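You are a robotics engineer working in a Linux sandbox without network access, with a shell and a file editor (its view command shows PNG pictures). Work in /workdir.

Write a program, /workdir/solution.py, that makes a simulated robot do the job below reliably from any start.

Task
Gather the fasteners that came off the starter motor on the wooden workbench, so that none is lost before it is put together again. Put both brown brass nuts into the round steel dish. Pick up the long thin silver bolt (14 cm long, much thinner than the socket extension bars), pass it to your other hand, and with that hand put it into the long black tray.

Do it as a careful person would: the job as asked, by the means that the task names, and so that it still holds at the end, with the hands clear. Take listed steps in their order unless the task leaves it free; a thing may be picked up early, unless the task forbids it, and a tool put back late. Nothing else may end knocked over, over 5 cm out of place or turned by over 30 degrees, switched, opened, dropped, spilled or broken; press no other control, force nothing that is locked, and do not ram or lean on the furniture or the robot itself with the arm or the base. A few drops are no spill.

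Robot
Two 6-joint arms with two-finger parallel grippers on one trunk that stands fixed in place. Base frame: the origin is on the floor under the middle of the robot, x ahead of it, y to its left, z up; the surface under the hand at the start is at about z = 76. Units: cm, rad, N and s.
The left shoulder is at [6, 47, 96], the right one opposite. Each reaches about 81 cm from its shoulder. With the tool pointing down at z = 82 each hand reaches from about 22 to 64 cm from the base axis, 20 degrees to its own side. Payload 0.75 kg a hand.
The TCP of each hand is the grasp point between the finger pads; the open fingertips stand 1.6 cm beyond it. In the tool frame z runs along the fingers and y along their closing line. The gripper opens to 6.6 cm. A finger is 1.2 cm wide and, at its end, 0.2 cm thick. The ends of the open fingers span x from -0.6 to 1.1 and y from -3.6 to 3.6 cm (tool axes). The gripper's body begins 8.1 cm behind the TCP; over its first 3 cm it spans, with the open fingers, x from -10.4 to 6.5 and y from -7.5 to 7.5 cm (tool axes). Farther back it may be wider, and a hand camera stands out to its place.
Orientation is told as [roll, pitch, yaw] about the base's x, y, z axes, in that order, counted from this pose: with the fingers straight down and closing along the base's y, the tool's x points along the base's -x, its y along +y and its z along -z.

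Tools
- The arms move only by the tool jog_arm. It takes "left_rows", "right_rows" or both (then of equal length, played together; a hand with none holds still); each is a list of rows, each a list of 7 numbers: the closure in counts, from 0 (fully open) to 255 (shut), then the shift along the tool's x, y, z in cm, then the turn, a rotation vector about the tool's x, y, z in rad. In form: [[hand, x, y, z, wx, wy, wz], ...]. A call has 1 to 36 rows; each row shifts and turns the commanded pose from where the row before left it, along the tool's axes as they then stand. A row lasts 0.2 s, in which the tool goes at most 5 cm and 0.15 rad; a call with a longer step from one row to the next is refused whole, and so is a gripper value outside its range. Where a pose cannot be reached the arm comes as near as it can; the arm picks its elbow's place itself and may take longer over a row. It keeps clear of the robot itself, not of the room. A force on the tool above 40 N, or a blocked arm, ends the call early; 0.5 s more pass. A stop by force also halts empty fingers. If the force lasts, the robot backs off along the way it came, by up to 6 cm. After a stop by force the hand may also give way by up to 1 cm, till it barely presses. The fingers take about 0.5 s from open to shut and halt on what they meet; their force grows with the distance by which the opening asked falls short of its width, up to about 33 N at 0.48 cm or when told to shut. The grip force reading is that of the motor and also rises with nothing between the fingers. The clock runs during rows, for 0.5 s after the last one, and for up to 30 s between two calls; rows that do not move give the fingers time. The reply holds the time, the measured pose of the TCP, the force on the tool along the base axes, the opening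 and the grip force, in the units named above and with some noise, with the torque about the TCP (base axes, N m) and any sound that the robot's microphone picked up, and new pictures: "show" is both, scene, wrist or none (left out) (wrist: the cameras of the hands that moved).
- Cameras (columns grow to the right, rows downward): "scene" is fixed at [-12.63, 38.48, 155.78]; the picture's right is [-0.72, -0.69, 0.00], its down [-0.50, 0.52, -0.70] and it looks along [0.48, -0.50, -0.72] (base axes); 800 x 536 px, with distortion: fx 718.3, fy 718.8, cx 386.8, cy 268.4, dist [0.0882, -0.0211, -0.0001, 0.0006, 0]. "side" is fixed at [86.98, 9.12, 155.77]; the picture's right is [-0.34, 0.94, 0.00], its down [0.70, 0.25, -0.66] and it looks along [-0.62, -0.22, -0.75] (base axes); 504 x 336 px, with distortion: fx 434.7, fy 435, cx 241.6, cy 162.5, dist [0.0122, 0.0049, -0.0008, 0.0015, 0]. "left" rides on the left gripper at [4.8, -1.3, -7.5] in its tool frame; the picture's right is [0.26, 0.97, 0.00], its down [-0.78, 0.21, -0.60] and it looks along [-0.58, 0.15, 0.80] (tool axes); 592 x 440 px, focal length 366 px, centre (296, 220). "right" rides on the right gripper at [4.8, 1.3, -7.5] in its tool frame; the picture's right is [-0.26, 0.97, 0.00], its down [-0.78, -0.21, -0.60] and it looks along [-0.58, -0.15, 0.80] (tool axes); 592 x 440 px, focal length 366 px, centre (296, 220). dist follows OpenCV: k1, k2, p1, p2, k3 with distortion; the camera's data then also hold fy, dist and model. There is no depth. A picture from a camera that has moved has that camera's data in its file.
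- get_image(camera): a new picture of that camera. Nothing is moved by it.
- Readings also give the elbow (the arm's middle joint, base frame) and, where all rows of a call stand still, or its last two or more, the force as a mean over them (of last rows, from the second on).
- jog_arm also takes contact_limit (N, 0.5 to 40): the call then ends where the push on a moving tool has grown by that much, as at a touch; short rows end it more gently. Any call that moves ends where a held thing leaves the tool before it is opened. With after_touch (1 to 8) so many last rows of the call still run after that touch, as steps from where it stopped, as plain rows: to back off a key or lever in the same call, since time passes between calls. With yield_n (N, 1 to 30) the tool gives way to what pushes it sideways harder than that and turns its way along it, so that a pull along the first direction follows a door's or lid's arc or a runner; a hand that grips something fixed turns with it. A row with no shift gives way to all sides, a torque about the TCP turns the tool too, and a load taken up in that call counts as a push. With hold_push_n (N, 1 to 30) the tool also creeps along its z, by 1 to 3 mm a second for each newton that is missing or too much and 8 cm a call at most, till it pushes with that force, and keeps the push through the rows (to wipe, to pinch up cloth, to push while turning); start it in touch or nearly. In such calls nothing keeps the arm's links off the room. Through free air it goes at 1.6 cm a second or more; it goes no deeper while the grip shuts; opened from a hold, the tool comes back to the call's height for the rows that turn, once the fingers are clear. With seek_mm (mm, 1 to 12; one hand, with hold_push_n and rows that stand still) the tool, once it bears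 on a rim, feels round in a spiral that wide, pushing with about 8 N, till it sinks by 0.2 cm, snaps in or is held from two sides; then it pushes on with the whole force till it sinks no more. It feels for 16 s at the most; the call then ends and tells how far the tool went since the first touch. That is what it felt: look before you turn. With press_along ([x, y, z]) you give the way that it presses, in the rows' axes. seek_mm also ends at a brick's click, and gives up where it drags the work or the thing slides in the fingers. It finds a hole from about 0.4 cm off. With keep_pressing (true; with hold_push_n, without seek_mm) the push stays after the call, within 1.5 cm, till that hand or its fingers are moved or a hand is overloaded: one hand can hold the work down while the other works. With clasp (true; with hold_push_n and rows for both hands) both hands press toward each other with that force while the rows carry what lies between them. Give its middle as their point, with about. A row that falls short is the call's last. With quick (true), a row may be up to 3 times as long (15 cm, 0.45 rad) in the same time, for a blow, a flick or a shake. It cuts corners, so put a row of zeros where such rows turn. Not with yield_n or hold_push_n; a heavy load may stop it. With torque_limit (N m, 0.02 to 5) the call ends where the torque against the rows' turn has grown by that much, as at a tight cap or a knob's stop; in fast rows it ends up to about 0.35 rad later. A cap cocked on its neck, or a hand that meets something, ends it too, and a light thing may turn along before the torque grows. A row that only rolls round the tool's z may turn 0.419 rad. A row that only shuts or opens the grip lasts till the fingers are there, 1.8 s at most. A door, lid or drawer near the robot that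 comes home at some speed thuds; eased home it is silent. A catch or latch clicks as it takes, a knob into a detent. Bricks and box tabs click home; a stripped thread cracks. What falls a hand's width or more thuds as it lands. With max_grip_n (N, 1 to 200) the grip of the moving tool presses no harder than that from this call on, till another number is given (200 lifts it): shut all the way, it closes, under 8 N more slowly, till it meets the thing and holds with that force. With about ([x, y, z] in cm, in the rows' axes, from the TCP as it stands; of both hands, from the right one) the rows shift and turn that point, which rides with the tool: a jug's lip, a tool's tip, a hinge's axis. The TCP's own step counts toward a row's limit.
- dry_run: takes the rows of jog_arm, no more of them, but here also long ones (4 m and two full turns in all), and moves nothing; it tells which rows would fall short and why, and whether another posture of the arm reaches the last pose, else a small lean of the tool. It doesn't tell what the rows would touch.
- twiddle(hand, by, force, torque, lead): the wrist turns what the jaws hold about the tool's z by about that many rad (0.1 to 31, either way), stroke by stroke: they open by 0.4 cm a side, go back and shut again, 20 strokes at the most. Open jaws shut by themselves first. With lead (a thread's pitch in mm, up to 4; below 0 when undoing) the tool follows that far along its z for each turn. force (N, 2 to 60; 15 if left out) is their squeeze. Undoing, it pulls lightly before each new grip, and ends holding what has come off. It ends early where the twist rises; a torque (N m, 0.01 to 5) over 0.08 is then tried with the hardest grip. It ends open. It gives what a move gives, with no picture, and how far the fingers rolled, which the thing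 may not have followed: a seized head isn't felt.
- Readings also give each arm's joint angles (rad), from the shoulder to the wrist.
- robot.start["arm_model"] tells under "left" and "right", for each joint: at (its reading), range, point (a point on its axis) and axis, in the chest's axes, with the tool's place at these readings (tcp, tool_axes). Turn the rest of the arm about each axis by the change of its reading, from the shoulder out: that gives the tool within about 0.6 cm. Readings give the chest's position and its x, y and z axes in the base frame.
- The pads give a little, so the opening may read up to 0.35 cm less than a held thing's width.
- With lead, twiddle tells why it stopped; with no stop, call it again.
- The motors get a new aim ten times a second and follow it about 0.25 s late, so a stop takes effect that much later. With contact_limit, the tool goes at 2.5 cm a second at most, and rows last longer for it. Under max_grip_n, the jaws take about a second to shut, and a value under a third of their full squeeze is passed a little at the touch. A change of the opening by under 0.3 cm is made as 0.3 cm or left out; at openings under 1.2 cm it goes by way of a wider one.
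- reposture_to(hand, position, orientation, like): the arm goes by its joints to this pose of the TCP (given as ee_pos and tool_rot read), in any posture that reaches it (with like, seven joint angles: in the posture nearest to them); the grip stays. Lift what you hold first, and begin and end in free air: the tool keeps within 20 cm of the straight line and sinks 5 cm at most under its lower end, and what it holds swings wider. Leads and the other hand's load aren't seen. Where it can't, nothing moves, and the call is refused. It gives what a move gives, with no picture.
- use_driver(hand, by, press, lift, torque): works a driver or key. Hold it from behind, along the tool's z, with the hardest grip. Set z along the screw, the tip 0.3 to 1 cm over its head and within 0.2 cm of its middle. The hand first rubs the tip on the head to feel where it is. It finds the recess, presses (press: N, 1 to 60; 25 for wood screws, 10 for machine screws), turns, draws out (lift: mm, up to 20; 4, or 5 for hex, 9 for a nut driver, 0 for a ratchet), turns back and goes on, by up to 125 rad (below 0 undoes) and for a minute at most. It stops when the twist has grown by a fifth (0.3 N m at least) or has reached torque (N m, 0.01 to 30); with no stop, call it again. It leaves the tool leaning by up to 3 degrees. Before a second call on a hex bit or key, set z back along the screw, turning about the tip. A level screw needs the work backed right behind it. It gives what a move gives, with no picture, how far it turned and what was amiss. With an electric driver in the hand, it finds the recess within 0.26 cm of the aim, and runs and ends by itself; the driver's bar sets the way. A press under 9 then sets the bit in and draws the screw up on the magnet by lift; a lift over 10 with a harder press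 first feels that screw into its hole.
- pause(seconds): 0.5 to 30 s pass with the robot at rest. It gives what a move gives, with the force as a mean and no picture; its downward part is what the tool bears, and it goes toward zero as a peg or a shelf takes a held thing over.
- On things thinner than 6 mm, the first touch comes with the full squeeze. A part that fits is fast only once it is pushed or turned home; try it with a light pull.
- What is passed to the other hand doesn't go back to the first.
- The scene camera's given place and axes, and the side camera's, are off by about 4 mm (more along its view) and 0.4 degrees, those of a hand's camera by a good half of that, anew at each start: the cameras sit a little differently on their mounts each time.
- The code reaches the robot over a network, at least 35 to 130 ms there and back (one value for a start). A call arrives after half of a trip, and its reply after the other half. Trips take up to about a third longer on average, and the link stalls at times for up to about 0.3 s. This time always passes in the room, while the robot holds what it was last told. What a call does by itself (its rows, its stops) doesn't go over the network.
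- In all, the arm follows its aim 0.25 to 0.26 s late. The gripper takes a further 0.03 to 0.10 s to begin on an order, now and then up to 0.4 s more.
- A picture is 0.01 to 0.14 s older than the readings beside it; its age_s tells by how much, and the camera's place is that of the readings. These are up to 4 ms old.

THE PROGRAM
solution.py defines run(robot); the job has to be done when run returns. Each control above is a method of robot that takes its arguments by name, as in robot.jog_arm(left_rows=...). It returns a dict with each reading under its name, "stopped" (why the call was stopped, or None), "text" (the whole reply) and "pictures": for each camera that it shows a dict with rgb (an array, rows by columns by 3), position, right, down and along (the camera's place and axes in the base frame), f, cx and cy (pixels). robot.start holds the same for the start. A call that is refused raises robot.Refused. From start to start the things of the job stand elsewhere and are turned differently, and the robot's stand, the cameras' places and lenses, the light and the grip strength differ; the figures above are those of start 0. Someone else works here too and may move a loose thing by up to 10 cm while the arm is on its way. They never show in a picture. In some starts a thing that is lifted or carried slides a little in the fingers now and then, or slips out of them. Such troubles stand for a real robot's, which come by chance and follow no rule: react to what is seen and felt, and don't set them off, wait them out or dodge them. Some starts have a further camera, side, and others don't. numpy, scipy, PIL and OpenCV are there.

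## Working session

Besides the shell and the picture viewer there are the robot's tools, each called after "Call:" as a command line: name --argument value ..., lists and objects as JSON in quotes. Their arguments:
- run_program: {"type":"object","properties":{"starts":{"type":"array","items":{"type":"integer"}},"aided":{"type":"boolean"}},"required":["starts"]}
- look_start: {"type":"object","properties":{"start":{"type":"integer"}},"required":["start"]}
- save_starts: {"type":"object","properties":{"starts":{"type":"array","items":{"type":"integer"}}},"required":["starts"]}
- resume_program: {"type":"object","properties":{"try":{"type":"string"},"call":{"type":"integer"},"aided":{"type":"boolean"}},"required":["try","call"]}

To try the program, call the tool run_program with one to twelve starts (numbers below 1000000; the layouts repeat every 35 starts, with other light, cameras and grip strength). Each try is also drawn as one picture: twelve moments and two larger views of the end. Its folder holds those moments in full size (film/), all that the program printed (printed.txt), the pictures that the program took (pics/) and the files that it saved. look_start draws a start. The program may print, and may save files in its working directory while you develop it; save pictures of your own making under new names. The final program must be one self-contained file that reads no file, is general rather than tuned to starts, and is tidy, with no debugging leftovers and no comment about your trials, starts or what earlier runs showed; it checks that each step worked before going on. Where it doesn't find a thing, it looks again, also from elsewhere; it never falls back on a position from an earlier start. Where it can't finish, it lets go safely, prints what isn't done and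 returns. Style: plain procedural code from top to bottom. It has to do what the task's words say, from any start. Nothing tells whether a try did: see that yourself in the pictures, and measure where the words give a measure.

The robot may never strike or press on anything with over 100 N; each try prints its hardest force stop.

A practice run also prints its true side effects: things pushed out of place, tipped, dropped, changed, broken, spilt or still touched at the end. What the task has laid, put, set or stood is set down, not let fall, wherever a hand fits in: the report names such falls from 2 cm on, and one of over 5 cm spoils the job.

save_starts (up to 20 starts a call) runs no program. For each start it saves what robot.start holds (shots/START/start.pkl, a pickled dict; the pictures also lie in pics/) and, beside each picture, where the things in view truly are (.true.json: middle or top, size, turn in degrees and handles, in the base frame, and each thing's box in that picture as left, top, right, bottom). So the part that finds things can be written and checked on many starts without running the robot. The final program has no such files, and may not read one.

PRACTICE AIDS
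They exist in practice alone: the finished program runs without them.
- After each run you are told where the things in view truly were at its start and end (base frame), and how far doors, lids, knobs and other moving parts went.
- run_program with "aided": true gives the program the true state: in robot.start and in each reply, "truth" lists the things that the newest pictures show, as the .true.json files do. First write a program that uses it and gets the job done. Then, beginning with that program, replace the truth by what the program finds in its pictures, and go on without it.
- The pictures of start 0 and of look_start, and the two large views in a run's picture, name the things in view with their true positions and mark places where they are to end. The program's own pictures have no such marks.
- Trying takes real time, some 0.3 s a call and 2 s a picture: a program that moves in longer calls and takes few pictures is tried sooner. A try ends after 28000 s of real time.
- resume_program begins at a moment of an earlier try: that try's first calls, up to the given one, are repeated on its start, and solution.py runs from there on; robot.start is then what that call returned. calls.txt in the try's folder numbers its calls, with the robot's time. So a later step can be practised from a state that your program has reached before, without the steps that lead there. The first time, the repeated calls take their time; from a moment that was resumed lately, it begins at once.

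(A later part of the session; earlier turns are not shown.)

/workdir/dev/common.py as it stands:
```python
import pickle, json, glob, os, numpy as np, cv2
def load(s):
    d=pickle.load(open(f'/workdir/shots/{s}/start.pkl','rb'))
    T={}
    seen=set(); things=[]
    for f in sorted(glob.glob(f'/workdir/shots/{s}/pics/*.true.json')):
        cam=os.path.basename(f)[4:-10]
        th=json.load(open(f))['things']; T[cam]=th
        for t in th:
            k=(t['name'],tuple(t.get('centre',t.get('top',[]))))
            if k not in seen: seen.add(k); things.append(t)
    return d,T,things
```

```bash
cd /workdir; ls runs/003_start0 runs/003_start0/pics | head -50; cut -c1-420 runs/003_start0/printed.txt | head -150
```

```text
runs/003_start0:
calls.txt
film
film.png
pics
printed.txt
solution.py

runs/003_start0/pics:
000_left.json
000_left.png
000_right.json
000_right.png
000_scene.json
000_scene.png
000_side.json
000_side.png
042_left.json
042_left.png
042_scene.json
042_scene.png
043_left.json
043_left.png
044_left.json
044_left.png
045_left.json
045_left.png
046_left.json
046_left.png
048_left.json
048_left.png
049_left.json
049_left.png
050_left.json
050_left.png
051_left.json
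051_left.png
051_scene.json
051_scene.png
073_left.json
073_left.png
073_scene.json
073_scene.png
['stopped', 'text', 'time_s', 'left_ee_pos', 'left_tool_rot', 'left_wrist_force', 'left_ft_torque', 'left_gripper_width', 'left_grip_force', 'left_joint angles', 'left_elbow', 'right_ee_pos', 'right_tool_rot', 'right_wrist_force', 'right_ft_torque', 'right_gripper_width', 'right_grip_force', 'right_joint angles', 'right_elbow', 'chest position', 'chest axes', 'truth', 'pictures', 'arm_model']
zero t 0.8 pos [ 35.62  21.94 101.73] err [-0.01  0.01  0.  ] roterr [0. 0. 0.] F [-3.5, 1.4, -2.3] w 6.59 0.1 None
zero t 1.6 pos [ 35.63  21.93 101.74] err [0.   0.   0.01] roterr [0. 0. 0.] F [-2.5, 3.3, -2.5] w 6.59 0.0 None
zero t 2.5 pos [ 35.63  21.93 101.74] err [0.   0.   0.01] roterr [0. 0. 0.] F [-3.1, 2.1, -2.0] w 6.59 0.1 None
move t 3.9 pos [38.08 24.87 92.79] err [ 0.08 -0.13  0.79] roterr [-0.46 -0.4   0.23] F [2.2, -3.2, 6.0] w 6.59 0.1 None
time_s: 3.9
left_ee_pos: [38.08, 24.87, 92.79]
left_tool_rot: [-0.008, -0.007, 0.004]
left_wrist_force: [2.2, -3.2, 6.0]
left_ft_torque: [0.23, 0.19, 0.02]
left_gripper_width: 6.59
left_grip_force: 0.1
left_joint angles: [0.602, 0.178, 0.0, 1.796, 0.003, 1.159, 0.604]
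left_elbow: [15.21, 40.72, 124.49]
right_ee_pos: [34.2, -9.03, 98.67]
right_tool_rot: [-0.012, 0.005, 0.0]
right_wrist_force: [4.2, 3.7, 3.1]
right_ft_torque: [-0.21, 0.23, 0.03]
right_gripper_width: 6.59
right_grip_force: 0.1
right_joint angles: [0.932, 0.421, 0.0, 1.229, -0.002, 1.506, 0.932]
right_elbow: [16.48, -32.8, 121.0]
left joints allow a turn about the tool's z of: [3.665, -2.443]
chest position: [0.02, 0.01, 95.99]
chest axes: [[1.0, 0.0, 0.0], [0.0, 1.0, 0.0], [0.0, 0.0, 1.0]]
['stopped', 'text', 'time_s', 'left_ee_pos', 'left_tool_rot', 'left_wrist_force', 'left_ft_torque', 'left_gripper_width', 'left_grip_force', 'left_joint angles', 'left_elbow', 'right_ee_pos', 'right_tool_rot', 'right_wrist_force', 'right_ft_torque', 'right_gripper_width', 'right_grip_force', 'right_joint angles', 'right_elbow', "left joints allow a turn about the tool's z of", 'chest position', 'chest axes', 'truth',
zero t 4.8 pos [38.11 24.9  92.69] err [ 0.11 -0.1   0.69] roterr [-0.46 -0.4   0.23] F [1.4, -1.7, 7.2] w 6.59 0.0 None
zero t 5.6 pos [38.11 24.93 92.66] err [ 0.11 -0.07  0.66] roterr [-0.46 -0.4   0.23] F [1.4, -2.4, 5.7] w 6.59 0.1 None
step01 t 6.5 pos [38.13 25.02 92.54] err [-0.07  0.02  0.54] roterr [-0.4  -0.29  0.23] F [-2.1, 0.6, 2.8] w 6.59 0.0 None
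step01 t 7.3 pos [38.15 25.07 92.34] err [-0.25  0.07  0.34] roterr [-0.23 -0.    0.23] F [-8.7, 4.9, 0.5] w 6.59 0.1 None
step01 t 8.1 pos [38.34 25.13 92.2 ] err [-0.26  0.13  0.2 ] roterr [-0.23  0.06  0.23] F [-13.5, 8.6, -2.7] w 6.59 0.0 None
step01 t 9.0 pos [38.58 25.07 92.21] err [-0.22  0.07  0.21] roterr [-0.23 -0.    0.23] F [-13.3, 7.7, -3.2] w 6.59 0.2 None
step01 t 9.8 pos [38.76 25.07 92.19] err [-0.24  0.07  0.19] roterr [-0.23 -0.    0.23] F [-12.3, 7.6, -3.2] w 6.59 0.0 None
step0-1 t 10.6 pos [38.78 25.06 92.2 ] err [-0.02  0.06  0.2 ] roterr [-0.23 -0.    0.23] F [-7.1, 5.6, -1.7] w 6.59 0.0 None
step0-1 t 11.5 pos [38.78 25.06 92.2 ] err [0.18 0.06 0.2 ] roterr [-0.23 -0.    0.23] F [4.0, -2.9, 3.4] w 6.59 0.1 None
step0-1 t 12.3 pos [38.67 25.06 92.13] err [0.27 0.06 0.13] roterr [-0.11  0.06  0.23] F [8.3, -4.4, 3.9] w 6.59 0.1 None
step0-1 t 13.1 pos [38.43 24.98 91.98] err [ 0.23 -0.02 -0.02] roterr [-0.    0.4   0.17] F [9.9, -5.1, 2.0] w 6.59 0.1 None
step0-1 t 14.0 pos [38.15 25.05 91.69] err [ 0.15  0.05 -0.31] roterr [0.17 0.57 0.17] F [11.9, -7.6, 1.8] w 6.59 0.2 None
step11 t 14.8 pos [38.02 25.11 91.53] err [ 0.02 -0.09 -0.47] roterr [0.29 0.69 0.17] F [12.7, -9.1, 1.2] w 6.59 0.2 None
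step11 t 15.6 pos [37.96 25.21 91.45] err [-0.04 -0.19 -0.55] roterr [0.4  0.8  0.23] F [13.3, -10.7, -0.2] w 6.59 0.1 None
step11 t 16.5 pos [37.96 25.41 91.45] err [-0.04 -0.19 -0.55] roterr [0.51 0.92 0.23] F [14.0, -10.5, -0.1] w 6.59 0.0 None
step11 t 17.3 pos [37.95 25.63 91.34] err [-0.05 -0.17 -0.66] roterr [0.51 0.92 0.23] F [13.8, -10.3, 0.0] w 6.59 0.0 None
step11 t 18.1 pos [37.99 25.9  91.35] err [-0.01 -0.1  -0.65] roterr [0.51 0.92 0.23] F [14.5, -9.2, -0.7] w 6.59 0.1 None
step1-1 t 18.9 pos [37.98 25.92 91.35] err [-0.02  0.12 -0.65] roterr [0.51 0.92 0.23] F [9.4, -5.8, -1.5] w 6.59 0.0 None
step1-1 t 19.8 pos [37.9  25.75 91.36] err [-0.1   0.15 -0.64] roterr [0.51 0.92 0.23] F [1.2, 0.8, -4.3] w 6.59 0.1 None
step1-1 t 20.6 pos [37.8  25.58 91.39] err [-0.2   0.18 -0.61] roterr [0.51 0.92 0.23] F [-4.3, 3.0, -6.0] w 6.59 0.0 None
step1-1 t 21.4 pos [37.82 25.39 91.52] err [-0.18  0.19 -0.48] roterr [0.4  0.69 0.17] F [-6.2, 4.6, -6.3] w 6.59 0.0 None
step1-1 t 22.3 pos [37.86 25.27 91.61] err [-0.14  0.27 -0.39] roterr [0.29 0.57 0.23] F [-7.7, 5.2, -4.7] w 6.59 0.1 None
step21 t 23.1 pos [37.83 25.22 91.72] err [-0.17  0.22 -0.48] roterr [0.29 0.57 0.23] F [-7.3, 6.1, -6.7] w 6.59 0.1 None
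step21 t 23.9 pos [37.8  25.16 91.83] err [-0.2   0.16 -0.57] roterr [0.4  0.69 0.23] F [-5.4, 4.8, -6.7] w 6.59 0.1 None
step21 t 24.8 pos [37.77 25.17 91.96] err [-0.23  0.17 -0.64] roterr [0.51 0.92 0.17] F [-6.0, 3.4, -7.6] w 6.59 0.1 None
step21 t 25.6 pos [37.74 25.19 92.04] err [-0.26  0.19 -0.76] roterr [0.63 1.03 0.17] F [-4.3, 2.8, -7.9] w 6.59 0.0 None
step21 t 26.4 pos [37.73 25.22 92.14] err [-0.27  0.22 -0.86] roterr [0.69 1.2  0.22] F [-3.0, 2.4, -8.5] w 6.59 0.1 None
step2-1 t 27.2 pos [37.75 25.2  92.17] err [-0.25  0.2  -0.63] roterr [0.69 1.09 0.22] F [2.6, -1.3, -3.5] w 6.59 0.0 None
step2-1 t 28.1 pos [37.86 25.11 92.19] err [-0.14  0.11 -0.41] roterr [0.4  0.8  0.23] F [5.0, -2.9, -0.4] w 6.59 0.0 None
step2-1 t 28.9 pos [37.94 25.07 92.19] err [-0.06  0.07 -0.21] roterr [0.29 0.52 0.23] F [4.7, -2.6, 0.2] w 6.59 0.0 None
step2-1 t 29.8 pos [38.05 24.97 92.18] err [ 0.05 -0.03 -0.02] roterr [-0.    0.23  0.17] F [6.6, -3.1, 2.3] w 6.59 0.0 None
step2-1 t 30.8 pos [38.14 24.94 92.16] err [ 0.14 -0.06  0.16] roterr [-0.11 -0.11  0.23] F [7.5, -4.6, 3.8] w 6.59 0.0 None
over t 32.2 pos [45.03 17.85 86.28] err [-0.17  0.25  0.28] roterr [-0.11 -0.    0.29] F [-15.2, 12.1, -0.7] w 6.59 0.0 None
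g64 t 33.9 pos [45.13 17.71 86.3 ] err [-0.07  0.11  0.3 ] roterr [-0.23 -0.    0.29] F [-14.4, 11.0, -0.3] w 4.9 0.1 None
g128 t 35.5 pos [45.15 17.69 86.3 ] err [-0.05  0.09  0.3 ] roterr [-0.11 -0.11 -0.  ] F [-8.1, 5.7, 1.5] w 3.3 0.0 None
g160 t 37.1 pos [45.15 17.66 86.3 ] err [-0.05  0.06  0.3 ] roterr [-0.17 -0.11 -0.  ] F [-8.0, 5.0, 1.9] w 2.5 0.1 None
g192 t 38.6 pos [45.18 17.62 86.3 ] err [-0.02  0.02  0.3 ] roterr [-0.34 -0.    0.11] F [-8.3, 5.2, 2.1] w 1.6 0.0 None
g220 t 40.4 pos [45.23 17.66 86.29] err [0.03 0.06 0.29] roterr [-0.11 -0.17  0.11] F [-6.4, 4.9, 1.9] w 0.99 0.0 None
g255 t 41.9 pos [45.22 17.64 86.27] err [0.02 0.04 0.27] roterr [-0.23 -0.11  0.11] F [-0.5, 0.1, 1.6] w 0.0 26.1 None
g128 t 43.5 pos [45.2  17.62 86.26] err [0.   0.02 0.26] roterr [-0.23 -0.11  0.11] F [-2.0, 1.3, 1.2] w 3.3 0.0 None
low t 44.9 pos [39.89 24.88 80.32] err [-0.11 -0.12 -0.68] roterr [0.51 0.97 0.11] F [13.1, -8.8, -5.0] w 3.3 0.0 None
down t 45.8 pos [39.93 24.92 80.27] err [-0.07 -0.08 -0.43] roterr [0.29 0.69 0.11] F [11.0, -7.6, -3.2] w 3.3 0.2 None
down t 46.7 pos [40.02 24.84 80.25] err [ 0.02 -0.16 -0.15] roterr [0.11 0.4  0.11] F [7.6, -5.3, -0.5] w 3.3 0.0 None
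down t 47.5 pos [40.1  24.81 80.19] err [ 0.1  -0.19  0.09] roterr [-0.23 -0.    0.11] F [8.1, -5.8, 1.1] w 3.3 0.0 None
down t 48.3 pos [40.11 24.8  80.11] err [ 0.11 -0.2   0.31] roterr [-0.29 -0.23  0.11] F [6.7, -4.3, 2.6] w 3.3 0.1 None
down t 49.2 pos [40.24 24.73 80.09] err [ 0.24 -0.27  0.59] roterr [-0.57 -0.63  0.11] F [2.6, -2.3, 5.9] w 3.3 0.0 None
down t 50.0 pos [40.23 24.74 79.82] err [ 0.23 -0.26  0.62] roterr [-0.52 -0.63  0.11] F [1.4, -0.9, 5.2] w 3.3 0.0 None
down t 50.9 pos [40.25 24.73 79.49] err [ 0.25 -0.27  0.59] roterr [-0.57 -0.69  0.11] F [3.2, -2.7, 4.5] w 3.3 0.1 None
down t 51.7 pos [40.25 24.75 79.21] err [ 0.25 -0.25  0.61] roterr [-0.57 -0.63  0.11] F [3.2, -3.1, 5.8] w 3.3 0.1 None
down t 52.5 pos [40.21 24.77 78.85] err [ 0.21 -0.23  0.55] roterr [-0.52 -0.52  0.11] F [0.1, -1.0, 5.5] w 3.3 0.1 None
down t 53.4 pos [40.27 24.73 78.64] err [ 0.27 -0.27  0.64] roterr [-0.57 -0.63  0.11] F [2.2, -1.3, 5.9] w 3.3 0.0 None
down t 54.2 pos [40.23 24.75 78.26] err [ 0.23 -0.25  0.56] roterr [-0.52 -0.52  0.11] F [0.3, -0.5, 4.4] w 3.3 0.1 None
down t 55.1 pos [40.24 24.76 77.99] err [ 0.24 -0.24  0.59] roterr [-0.52 -0.63  0.11] F [2.1, -2.3, 4.9] w 3.3 0.0 None
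down t 55.9 pos [40.25 24.72 77.75] err [ 0.25 -0.28  0.65] roterr [-0.52 -0.63  0.11] F [2.5, -1.4, 5.4] w 3.3 0.1 None
down t 56.8 pos [40.26 24.71 77.7 ] err [ 0.26 -0.29  0.9 ] roterr [-0.63 -0.57 -0.18] F [-0.8, -0.5, 13.2] w 3.26 0.0 None
down t 57.6 pos [40.28 24.73 77.68] err [ 0.28 -0.27  1.18] roterr [-0.63 -0.69 -0.18] F [-2.5, 2.3, 20.4] w 3.23 0.0 None
down t 58.5 pos [40.29 24.71 77.67] err [ 0.29 -0.29  1.47] roterr [-0.69 -0.8  -0.41] F [-5.1, 3.1, 25.9] w 3.2 0.1 None
down t 59.3 pos [40.31 24.7  77.66] err [ 0.31 -0.3   1.76] roterr [-0.69 -0.8  -0.58] F [-9.9, 6.5, 30.6] w 3.2 0.0 None
down t 60.1 pos [40.32 24.68 77.65] err [ 0.32 -0.32  2.05] roterr [-0.69 -0.91 -0.81] F [-13.2, 8.4, 36.6] w 3.17 0.1 None
hold t 61.6 pos [40.32 24.68 77.65] err [ 0.32 -0.32  2.05] roterr [-0.69 -0.91 -0.81] F [-12.1, 9.0, 36.3] w 3.17 0.0 None
time_s: 61.6
left_ee_pos: [40.32, 24.68, 77.65]
left_tool_rot: [-0.012, -0.016, -0.014]
left_wrist_force: [-12.1, 9.0, 36.3]
left_mean force: [-12.85, 8.27, 36.24]
left_ft_torque: [-0.14, 0.98, -0.34]
left_gripper_width: 3.17
left_grip_force: 0.0
left_joint angles: [0.576, 0.51, 0.0, 1.869, 0.005, 0.744, 0.557]
left_elbow: [22.6, 36.2, 119.29]
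right_ee_pos: [34.19, -9.04, 98.61]
right_tool_rot: [-0.012, 0.003, 0.0]
right_wrist_force: [0.3, -0.1, 0.4]
right_mean force: [0.06, 0.29, 0.05]
right_ft_torque: [0.03, 0.03, 0.03]
right_gripper_width: 6.59
right_grip_force: 0.1
right_joint angles: [0.934, 0.419, 0.0, 1.23, -0.003, 1.504, 0.934]
right_elbow: [16.48, -32.8, 121.0]
left joints allow a turn about the tool's z of: [3.491, -2.443]
chest position: [-0.07, 0.0, 96.0]
chest axes: [[1.0, 0.0, 0.0008], [0.0, 1.0, 0.0001], [-0.0008, -0.0001, 1.0]]
up t 62.4 pos [40.32 24.68 77.65] err [ 0.32 -0.32  1.75] roterr [-0.69 -0.91 -0.81] F [-7.5, 5.5, 31.7] w 3.17 0.0 None
up t 63.3 pos [40.32 24.69 77.66] err [ 0.32 -0.31  1.46] roterr [-0.69 -0.91 -0.92] F [-7.5, 5.0, 26.6] w 3.17 0.1 None
up t 64.1 pos [40.31 24.7  77.67] err [ 0.31 -0.3   1.17] roterr [-0.69 -0.91 -0.81] F [-6.2, 4.0, 21.4] w 3.2 0.0 None
up t 64.9 pos [40.3  24.72 77.68] err [ 0.3  -0.28  0.88] roterr [-0.69 -0.91 -0.81] F [-2.4, 2.1, 15.7] w 3.23 0.0 None
up t 65.8 pos [40.27 24.75 77.69] err [ 0.27 -0.25  0.59] roterr [-0.63 -0.8  -0.29] F [-4.8, 3.6, 8.2] w 3.26 0.0 None
up t 66.6 pos [40.26 24.77 77.7 ] err [ 0.26 -0.23  0.3 ] roterr [-0.57 -0.69 -0.  ] F [-0.7, 1.5, 2.4] w 3.3 0.0 None
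up t 67.4 pos [40.11 24.86 77.71] err [ 0.11 -0.14  0.01] roterr [-0.29 -0.29  0.17] F [2.0, -1.4, -1.4] w 3.3 0.0 None
up t 68.3 pos [39.96 24.97 77.71] err [-0.04 -0.03 -0.29] roterr [-0.    0.17  0.11] F [2.3, -1.7, -3.2] w 3.3 0.0 None
low t 69.2 pos [39.48 25.29 79.87] err [-0.52  0.29 -1.13] roterr [0.69 1.2  0.05] F [-1.2, 0.7, -8.4] w 3.3 0.1 None
contact t 70.8 pos [39.79 25.16 79.93] err [-0.21  0.16  4.93] roterr [0.29 0.4  0.23] F [0.0, 0.2, -0.5] w 3.3 0.1 stopped in row 5 (left hand): the force on the tool changed by as much as was asked; the commanded pose now lies on the row's line, as far along as the tool got
time_s: 70.8
left_ee_pos: [39.79, 25.16, 79.93]
left_tool_rot: [0.005, 0.007, 0.004]
left_wrist_force: [0.0, 0.2, -0.5]
left_ft_torque: [-0.16, -0.27, 0.01]
left_gripper_width: 3.3
left_grip_force: 0.1
left_joint angles: [0.574, 0.452, 0.0, 1.869, -0.002, 0.829, 0.578]
left_elbow: [21.49, 37.0, 120.39]
right_ee_pos: [34.19, -9.04, 98.62]
right_tool_rot: [-0.012, 0.003, 0.0]
right_wrist_force: [1.1, 0.5, 0.1]
right_ft_torque: [-0.01, 0.02, -0.01]
right_gripper_width: 6.59
right_grip_force: 0.1
right_joint angles: [0.934, 0.419, 0.0, 1.23, -0.003, 1.504, 0.934]
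right_elbow: [16.48, -32.8, 121.0]
left joints allow a turn about the tool's z of: [3.491, -2.443]
chest position: [-0.01, -0.01, 96.01]
chest axes: [[1.0, 0.0, 0.0], [0.0, 1.0, 0.0], [0.0, 0.0, 1.0]]
stopped in row 5 (left hand): the force on the tool changed by as much as was asked; the commanded pose now lies on the row's line, as far along as the tool got
zero t 71.6 pos [39.76 25.11 79.93] err [-0.24  0.11  4.93] roterr [0.17 0.52 0.29] F [-1.7, 1.0, -0.2] w 3.3 0.1 None
zero t 72.5 pos [39.76 25.11 79.93] err [-0.24  0.11  4.93] roterr [0.17 0.52 0.29] F [-0.1, 0.8, -0.3] w 3.3 0.0 None
up5 t 73.5 pos [39.27 25.44 83.76] err [-0.73  0.44  3.76] roterr [1.08 1.78 0.27] F [-2.9, 2.8, -7.7] w 3.3 0.0 None
{'stopped': None, 'text': 'left hand would fall short: row 1 (row 1: the arm is stretched; short by 12.9 cm and 0.0 rad; no clear posture reaches the last pose from here)', 'left hand would fall short': 'row 1 (row 1: the arm is stretched; short by 12.9 cm and 0.0 rad; no clear posture reaches the last pose from here)', 'truth': [{'name': 'terminal nut', 'centre': [30.8, 10.4, 76.3], 'size': [1.5, 1.3, 0.6], 'yaw': 6
['Refused', 'start']
```

```bash
cd /workdir/runs/003_start0/pics; python3 - <<'E'
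import cv2,numpy as np
ims=[cv2.imread(f'{n}_left.png') for n in('042','044','046','049','051','073')]
cv2.imwrite('/workdir/dev/a.png',np.vstack([np.hstack(ims[:3]),np.hstack(ims[3:])]))
a=cv2.imread('073_scene.png'); 
cv2.imwrite('/workdir/dev/b.png',cv2.resize(a[200:480,0:400],None,fx=2,fy=2,interpolation=cv2.INTER_CUBIC))
E
cat 073_left.json; ls ../film; head -5 ../calls.txt
```

```text
{"position": [35.49, 23.48, 85.09], "right": [-0.2406, 0.9704, -0.0159], "down": [0.7699, 0.2009, 0.6057], "along": [0.591, 0.1335, -0.7955], "f": 366.3, "cx": 296.0, "cy": 220.0, "age_s": 0.048}00_0s.png
01_6s.png
02_16s.png
03_22s.png
04_28s.png
05_39s.png
06_45s.png
07_55s.png
08_60s.png
09_62s.png
10_72s.png
11_74s.png
1 0.8 s jog_arm
2 1.6 s jog_arm
3 2.5 s jog_arm
4 3.9 s jog_arm
5 4.8 s jog_arm
```

View /workdir/dev/a.png

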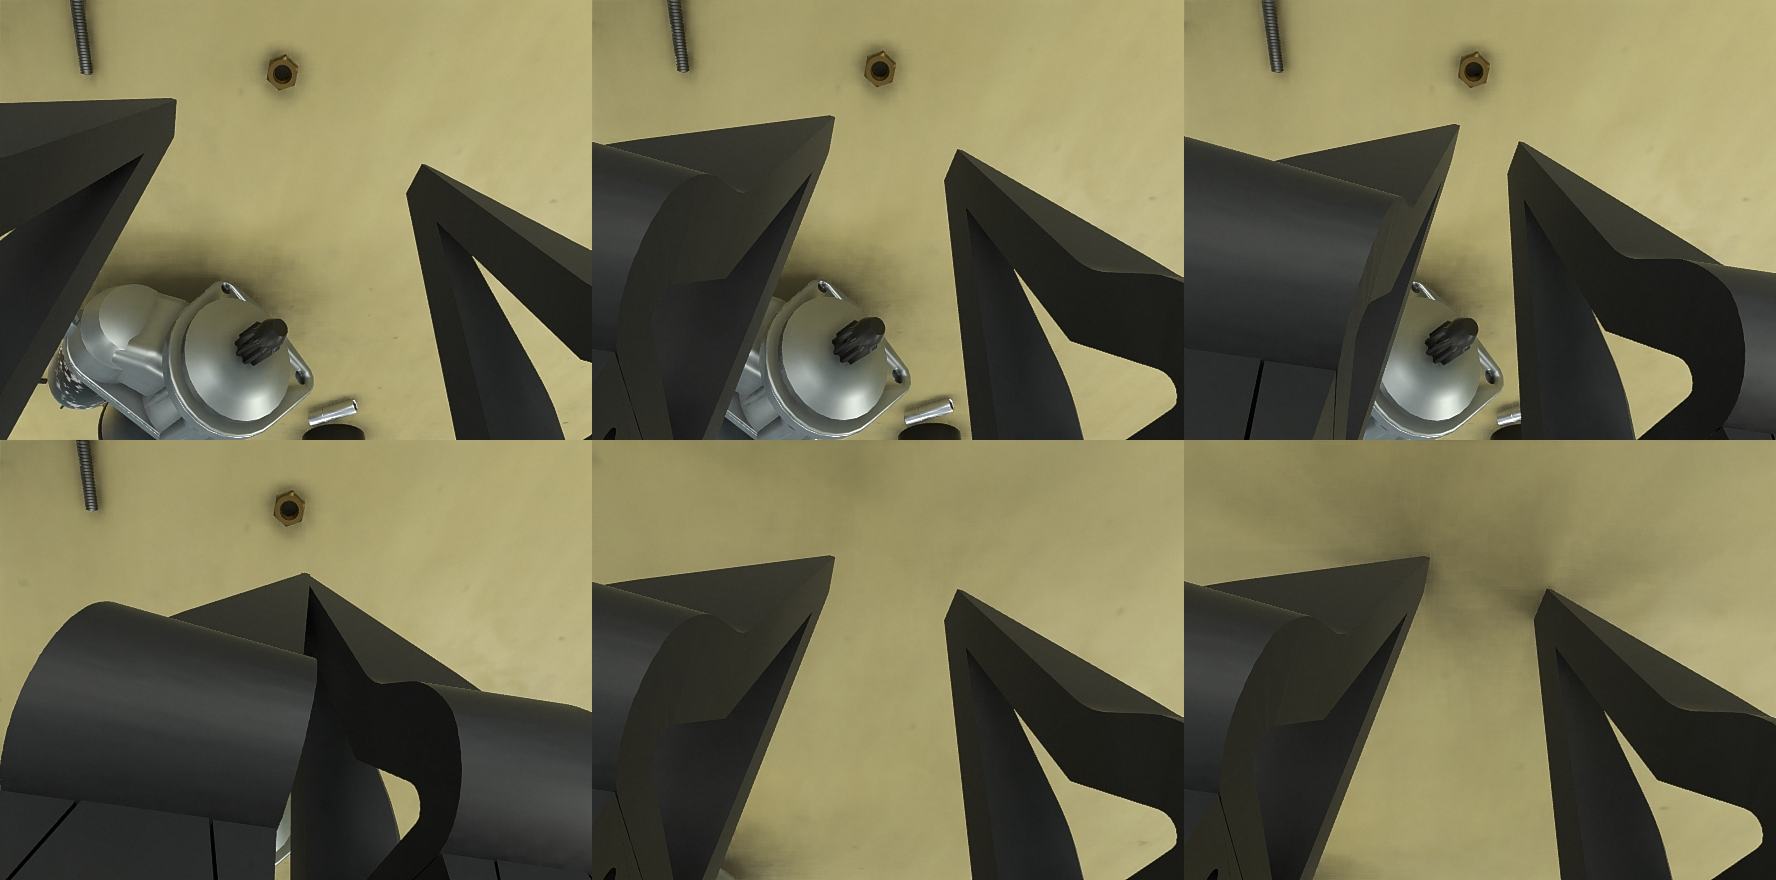

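View /workdir/runs/003_start0/film.png

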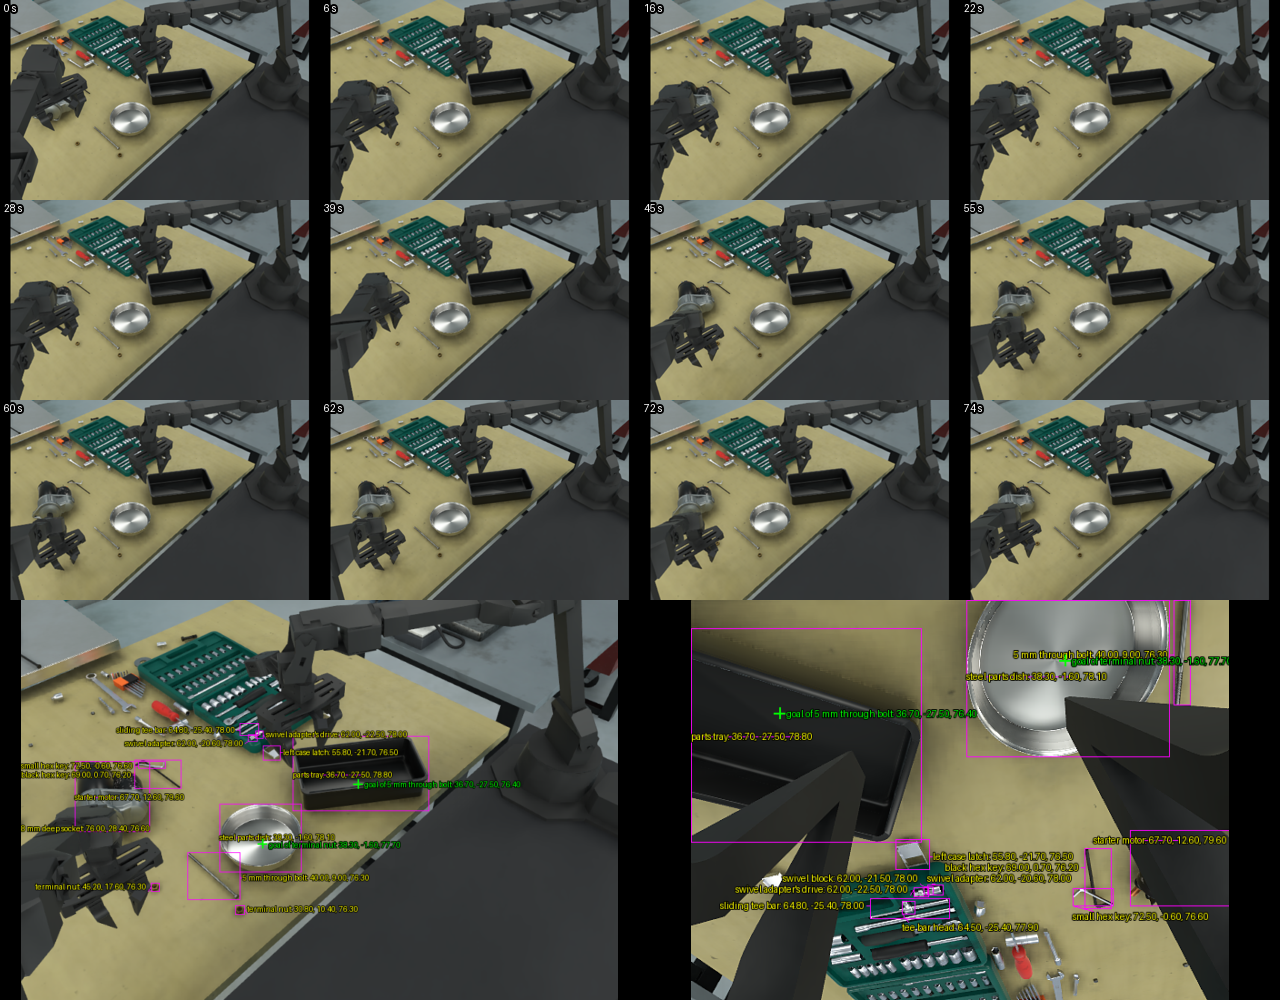

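```bash
cd /workdir; cat >> dev/common.py <<'E'
from scipy.spatial.transform import Rotation as Rot
D=np.diag([-1.,1,-1])
def rot(rpy): return Rot.from_euler('xyz',rpy).as_matrix()@D
def loadpic(path):
    c=json.load(open(path[:-4]+'.json')); c={k:(np.array(v) if isinstance(v,list) else v) for k,v in c.items()}
    c['rgb']=cv2.imread(path)[:,:,::-1].copy(); return c
def proj(c,P):
    P=np.atleast_2d(P)-c['position']; R=np.array([c['right'],c['down'],c['along']]); Q=P@R.T
    x,y=Q[:,0]/Q[:,2],Q[:,1]/Q[:,2]
    if 'dist' in c:
        k1,k2,p1,p2,k3=c['dist']; r2=x*x+y*y; s=1+k1*r2+k2*r2**2+k3*r2**3
        x,y=x*s+2*p1*x*y+p2*(r2+2*x*x),y*s+p1*(r2+2*y*y)+2*p2*x*y
    return np.c_[c['cx']+c['f']*x,c['cy']+c.get('fy',c['f'])*y]
E
python3 - <<'E'
import sys; sys.path.insert(0,'/workdir/dev')
from common import *
np.set_printoptions(precision=3,suppress=True)
# camera in tool frame from several starts
for h in('left','right'):
    A=[];P=[]
    for s in range(35):
        d,T,th=load(s); c=d['pictures'][h]; R=rot(d[h+'_tool_rot'])
        P.append(R.T@(c['position']-d[h+'_ee_pos'])); A.append(np.array([c['right'],c['down'],c['along']])@R)
    print(h,np.mean(P,0),np.std(P,0)); print(np.mean(A,0),np.std(A,0).max())
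    if h=='left': CP,CA=np.mean(P,0),np.mean(A,0)
def ray(u,v): return np.array([(u-296)/366.3,(v-220)/366.3,1])@CA
def ony(u,v,y): r=ray(u,v); return CP+r*(y-CP[1])/r[1]
print('open right finger', [ony(*p,3.3) for p in[(423,165),(407,193),(456,438),(592,252)]])
print('open left finger', [ony(*p,-3.3) for p in[(176,99),(174,134),(2,425),(2,156)]])
print('half right finger', [ony(*p,1.65) for p in[(958-592,150),(945-592,181),(973-592,438),(1098-592,270)]])
# pose errors at start: nut predicted versus true box
for s in range(35):
    d,T,th=load(s); out=[]
    for h in('left','right','scene','side'):
        c=d['pictures'][h]
        for t in T.get(h,[]):
            if t['name']=='terminal nut' and 'box' in t:
                b=np.array(t['box']); out.append(h[:2]+str(np.round((b[:2]+b[2:])/2-proj(c,t['centre'])[0]).astype(int).tolist()))
    print(s,' '.join(out))
E
```

```text
left [ 4.764 -1.264 -7.49 ] [0.078 0.072 0.016]
[[ 0.256  0.967 -0.   ]
 [-0.776  0.206 -0.597]
 [-0.577  0.153  0.802]] 0.0013009559744321688
right [ 4.765  1.267 -7.528] [0.056 0.052 0.016]
[[-0.256  0.967 -0.   ]
 [-0.776 -0.206 -0.597]
 [-0.577 -0.153  0.802]] 0.0012756499920697562
open right finger [array([1.056, 3.3  , 1.409]), array([0.081, 3.3  , 1.473]), array([-1.297,  3.3  , -4.566]), array([ 2.666,  3.3  , -3.895])]
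open left finger [array([ 1.203, -3.3  ,  1.305]), array([ 0.259, -3.3  ,  1.352]), array([-0.117, -3.3  , -5.611]), array([ 2.763, -3.3  , -4.686])]
half right finger [array([1.058, 1.65 , 1.453]), array([0.062, 1.65 , 1.467]), array([-0.944,  1.65 , -4.884]), array([ 2.64 ,  1.65 , -4.634])]
0 le[-7, -7] sc[-2, -4] sc[-2, -4] si[1, 1] si[1, 2]
1 le[-3, -4] le[1, 3] ri[-21, 15] sc[-2, -1] sc[-2, -2] si[-2, 2] si[-3, 2]
2 le[-3, 14] le[-5, 11] ri[-4, 3] sc[2, -1] sc[4, -2] si[2, 1] si[2, 1]
3 le[18, 22] le[10, 16] sc[-2, -3] sc[-2, -3] si[1, 1] si[1, 1]
4 le[2, 10] le[3, 12] sc[-8, 2] sc[-7, 2] si[1, 1] si[1, 1]
5 le[5, -13] le[5, -16] sc[5, -2] sc[3, -2] si[1, 1] si[1, 1]
6 le[-7, 21] le[-12, 21] sc[-2, -5] sc[-2, -5] si[2, 1] si[2, 1]
7 ri[-15, -2] sc[-6, 3] sc[-7, 3] si[-1, 2] si[-1, 3]
8 le[-27, 5] sc[3, 1] sc[3, 1] si[1, -3] si[1, -3]
9 le[0, -2] le[-3, -1] sc[-5, 2] sc[-4, 2] si[0, 1] si[0, 1]
10 le[8, -2] le[7, -4] sc[1, 0] sc[2, -1] si[2, 1] si[2, 0]
11 le[-3, -18] le[-1, -13] sc[-1, -1] sc[0, -2] si[-1, -1] si[-1, -1]
12 le[-4, -8] le[-6, -10] sc[-2, 1] sc[-3, 1] si[2, -2] si[2, -2]
13 le[-6, -7] le[-6, -7] sc[3, -2] sc[3, -2] si[1, -5] si[0, -5]
14 le[-14, -31] le[-8, -26] sc[5, -1] sc[5, -1] si[-3, -1] si[-2, -2]
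15 le[7, -2] sc[4, 0] sc[4, 1] si[-1, -1] si[-1, 0]
16 le[19, -27] le[14, -28] sc[3, -7] sc[2, -6] si[0, -2] si[1, -1]
17 le[-13, -20] le[-11, -15] ri[-34, 22] sc[2, 1] sc[2, 1]
18 le[-4, 19] le[-4, 17] sc[1, 0] sc[1, 1] si[2, 1] si[2, 1]
19 le[4, 5] le[6, 6] sc[-5, -1] sc[-5, 0] si[0, -3] si[0, -3]
20 le[0, 13] sc[1, 6] sc[4, 6] si[-1, -1] si[-1, -2]
21 le[11, 19] le[12, 16] ri[-9, 17] ri[-9, 15] sc[-5, 6] sc[-6, 6] si[0, -2] si[0, -3]
22 le[9, 14] le[-7, 15] sc[-2, -9] sc[-3, -8] si[2, -2] si[1, -2]
23 le[6, -16] le[6, -16] ri[-17, 5] sc[0, 1] sc[-1, 1] si[-1, -2] si[-1, -1]
24 le[3, 20] le[1, 22] sc[6, -2] sc[5, -3] si[1, 1] si[1, 1]
25 le[-12, -18] sc[2, 0] sc[2, -1] si[1, -1] si[1, -1]
26 le[2, -1] le[2, 0] ri[-51, 6] sc[-6, 4] sc[-7, 5] si[2, -2] si[2, -1]
27 le[-1, 28] le[-1, 18] sc[-1, -2] sc[-2, -2] si[-1, -1] si[-2, -1]
28 le[-3, -2] ri[-46, 34] ri[-55, 18] sc[1, -3] sc[1, -3] si[-1, 0]
29 le[-1, -8] le[3, -7] sc[6, 1] sc[7, -1] si[0, 1] si[0, 1]
30 le[6, 1] le[2, 4] ri[4, -21] sc[-2, -4] sc[-1, -4] si[-2, 1] si[-1, 1]
31 le[-12, 9] le[-11, 5] sc[4, 3] sc[4, 4] si[1, 2] si[1, 1]
32 le[3, -21] sc[-1, 0] sc[0, 0] si[0, 0] si[0, 0]
33 le[0, -5] sc[0, 8] sc[1, 9] si[-1, 0] si[1, 0]
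34 le[0, -11] sc[-2, -6] sc[-3, -7] si[-1, 0]
```

```bash
cd /workdir; cat > dev/kin.py <<'E'
import numpy as np, pickle
from scipy.spatial.transform import Rotation as Rot
DOWN=np.diag([-1.,1,-1])
SH={'left':np.array([6,47,96.]),'right':np.array([6,-47,96.])}
L1,L2,L3=30.594,30.0,19.97
def turn(v): return Rot.from_rotvec(v).as_matrix()
def rz(a): return turn([0,0,a])
def ry(a): return turn([0,a,0])
def rot(rpy): return Rot.from_euler('xyz',rpy).as_matrix()@DOWN
def fk(h,q):
    up=rz(q[0])@ry(q[1]); fo=up@ry(q[2]); R=fo@rz(q[3])@ry(q[4])@rz(q[5])
    return SH[h]+L1*up[:,2]+L2*fo[:,2]+L3*R[:,2],R
def ik(h,p,R):
    w=np.asarray(p)-L3*R[:,2]-SH[h]; d=np.linalg.norm(w)
    q2=np.arccos(np.clip((d*d-L1*L1-L2*L2)/(2*L1*L2),-1,1))
    q1=np.arctan2(np.hypot(w[0],w[1]),w[2])-np.arctan2(L2*np.sin(q2),L1+L2*np.cos(q2))
    q0=np.arctan2(w[1],w[0]); W=(rz(q0)@ry(q1+q2)).T@R
    return np.array([q0,q1,q2,np.arctan2(W[1,2],W[0,2]),np.arccos(np.clip(W[2,2],-1,1)),np.arctan2(W[2,1],-W[2,0])])
class Arm:
    def __init__(s,robot):
        s.robot=robot; s.r=robot.start; s.log=[]
        s.cmd={h:s.pose(h) for h in SH}; s.g={h:0 for h in SH}
    def pose(s,h): return np.array(s.r[h+'_ee_pos']),rot(s.r[h+'_tool_rot'])
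    def go(s,h,p,R,g=None,step=3.0,hold=0,**kw):
        if g is not None: s.g[h]=g
        p0,R0=s.cmd[h]; p=np.array(p,float); q0,q1=ik(h,p0,R0),ik(h,p,R)
        n=int(max(1,np.ceil(np.linalg.norm(p-p0)/step),np.ceil(max(np.abs(q1-q0).max(),np.linalg.norm(Rot.from_matrix(R0.T@R).as_rotvec()))/0.1)))
        rows=[];pc,Rc=p0,R0
        for i in range(1,n+1):
            pn=p0+(p-p0)*i/n; Rn=R if i==n else fk(h,q0+(q1-q0)*i/n)[1]
            rows.append([s.g[h]]+list(Rc.T@(pn-pc))+list(Rot.from_matrix(Rc.T@Rn).as_rotvec())); pc,Rc=pn,Rn
        rows+=[[s.g[h],0,0,0,0,0,0]]*hold
        rows=[[float(v) for v in x] for x in rows]
        while rows:
            s.r=s.robot.jog_arm(**{h+'_rows':rows[:36]},**(kw if len(rows)<=36 else {})); rows=rows[36:]
            if s.r['stopped']: print('STOP',s.r['stopped'])
        s.cmd[h]=(p,R); s.log.append((h,p,R,s.r))
        return s.r
    def lag(s,h): return ik(h,*s.cmd[h])-ik(h,*s.pose(h))
E
cat dev/kin.py > solution.py; cat >> solution.py <<'E'
def run(robot):
    np.set_printoptions(precision=2,suppress=True,linewidth=200)
    a=Arm(robot)
    T=robot.start['truth']; b=np.array([t for t in T if 'bolt' in t['name']][0]['centre'])
    a.go('right',[30,-40,102],DOWN)
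    for h,poses in(('left',[([30,25,95],0,0),([42,10,92],-0.7,0),([46,0,92],-0.9,0.4)]),('right',[([35,-35,95],0,0)])):
      for p,yaw,pit in poses:
        R=rz(yaw)@ry(-pit)@DOWN
        a.go(h,p,R,hold=1); q=ik(h,p,R)
        print(h,'q',q,'meas',ik(h,*a.pose(h)),a.r[h+'_joint angles'])
        for k in (1,-1,1):
            a.go(h,*fk(h,q+k*0.04),hold=0); print(k,'lag mrad',a.lag(h)*1000,a.r[h+'_wrist_force'],a.r[h+'_ft_torque'])
            a.go(h,*a.cmd[h],hold=2); print(k,'lag mrad',a.lag(h)*1000)
    a.go('right',[30,-40,102],DOWN)
    a.log=[]
    rng=np.random.default_rng(1)
    for i in range(16):
        while True:
            yaw=rng.uniform(-1.6,1.2); pit=rng.uniform(-0.3,0.3); ro=rng.uniform(-0.3,0.3)
            R=rz(yaw)@ry(-pit)@turn([ro,0,0])@DOWN
            p=b+[0,5,0]-R@[-4,0,rng.uniform(14,24)]+rng.normal(0,1.5,3)
            if np.linalg.norm(p-L3*R[:,2]-SH['left'])<59 and p[2]>89 and p[0]>26: break
        a.go('left',p,R,hold=2,show='wrist')
    pickle.dump((T,a.log),open('log.pkl','wb'))
    p,R=a.pose('left')
    r=robot.reposture_to(hand='left',position=a.r['left_ee_pos'],orientation=a.r['left_tool_rot']); print(r['text'][:300], p)
    for d in (60,60.3,60.5,60.7):
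        a.r=r; p0,R0=p,R
        goal=SH['left']+[d*0.6,-d*0.8,0]+[0,0,-L3]
        print(d,robot.dry_run(left_rows=[[0]+[float(v) for v in list(R0.T@(goal-p0))+list(Rot.from_matrix(R0.T@DOWN).as_rotvec())]])['text'])
E
```

```text
(no output)
```

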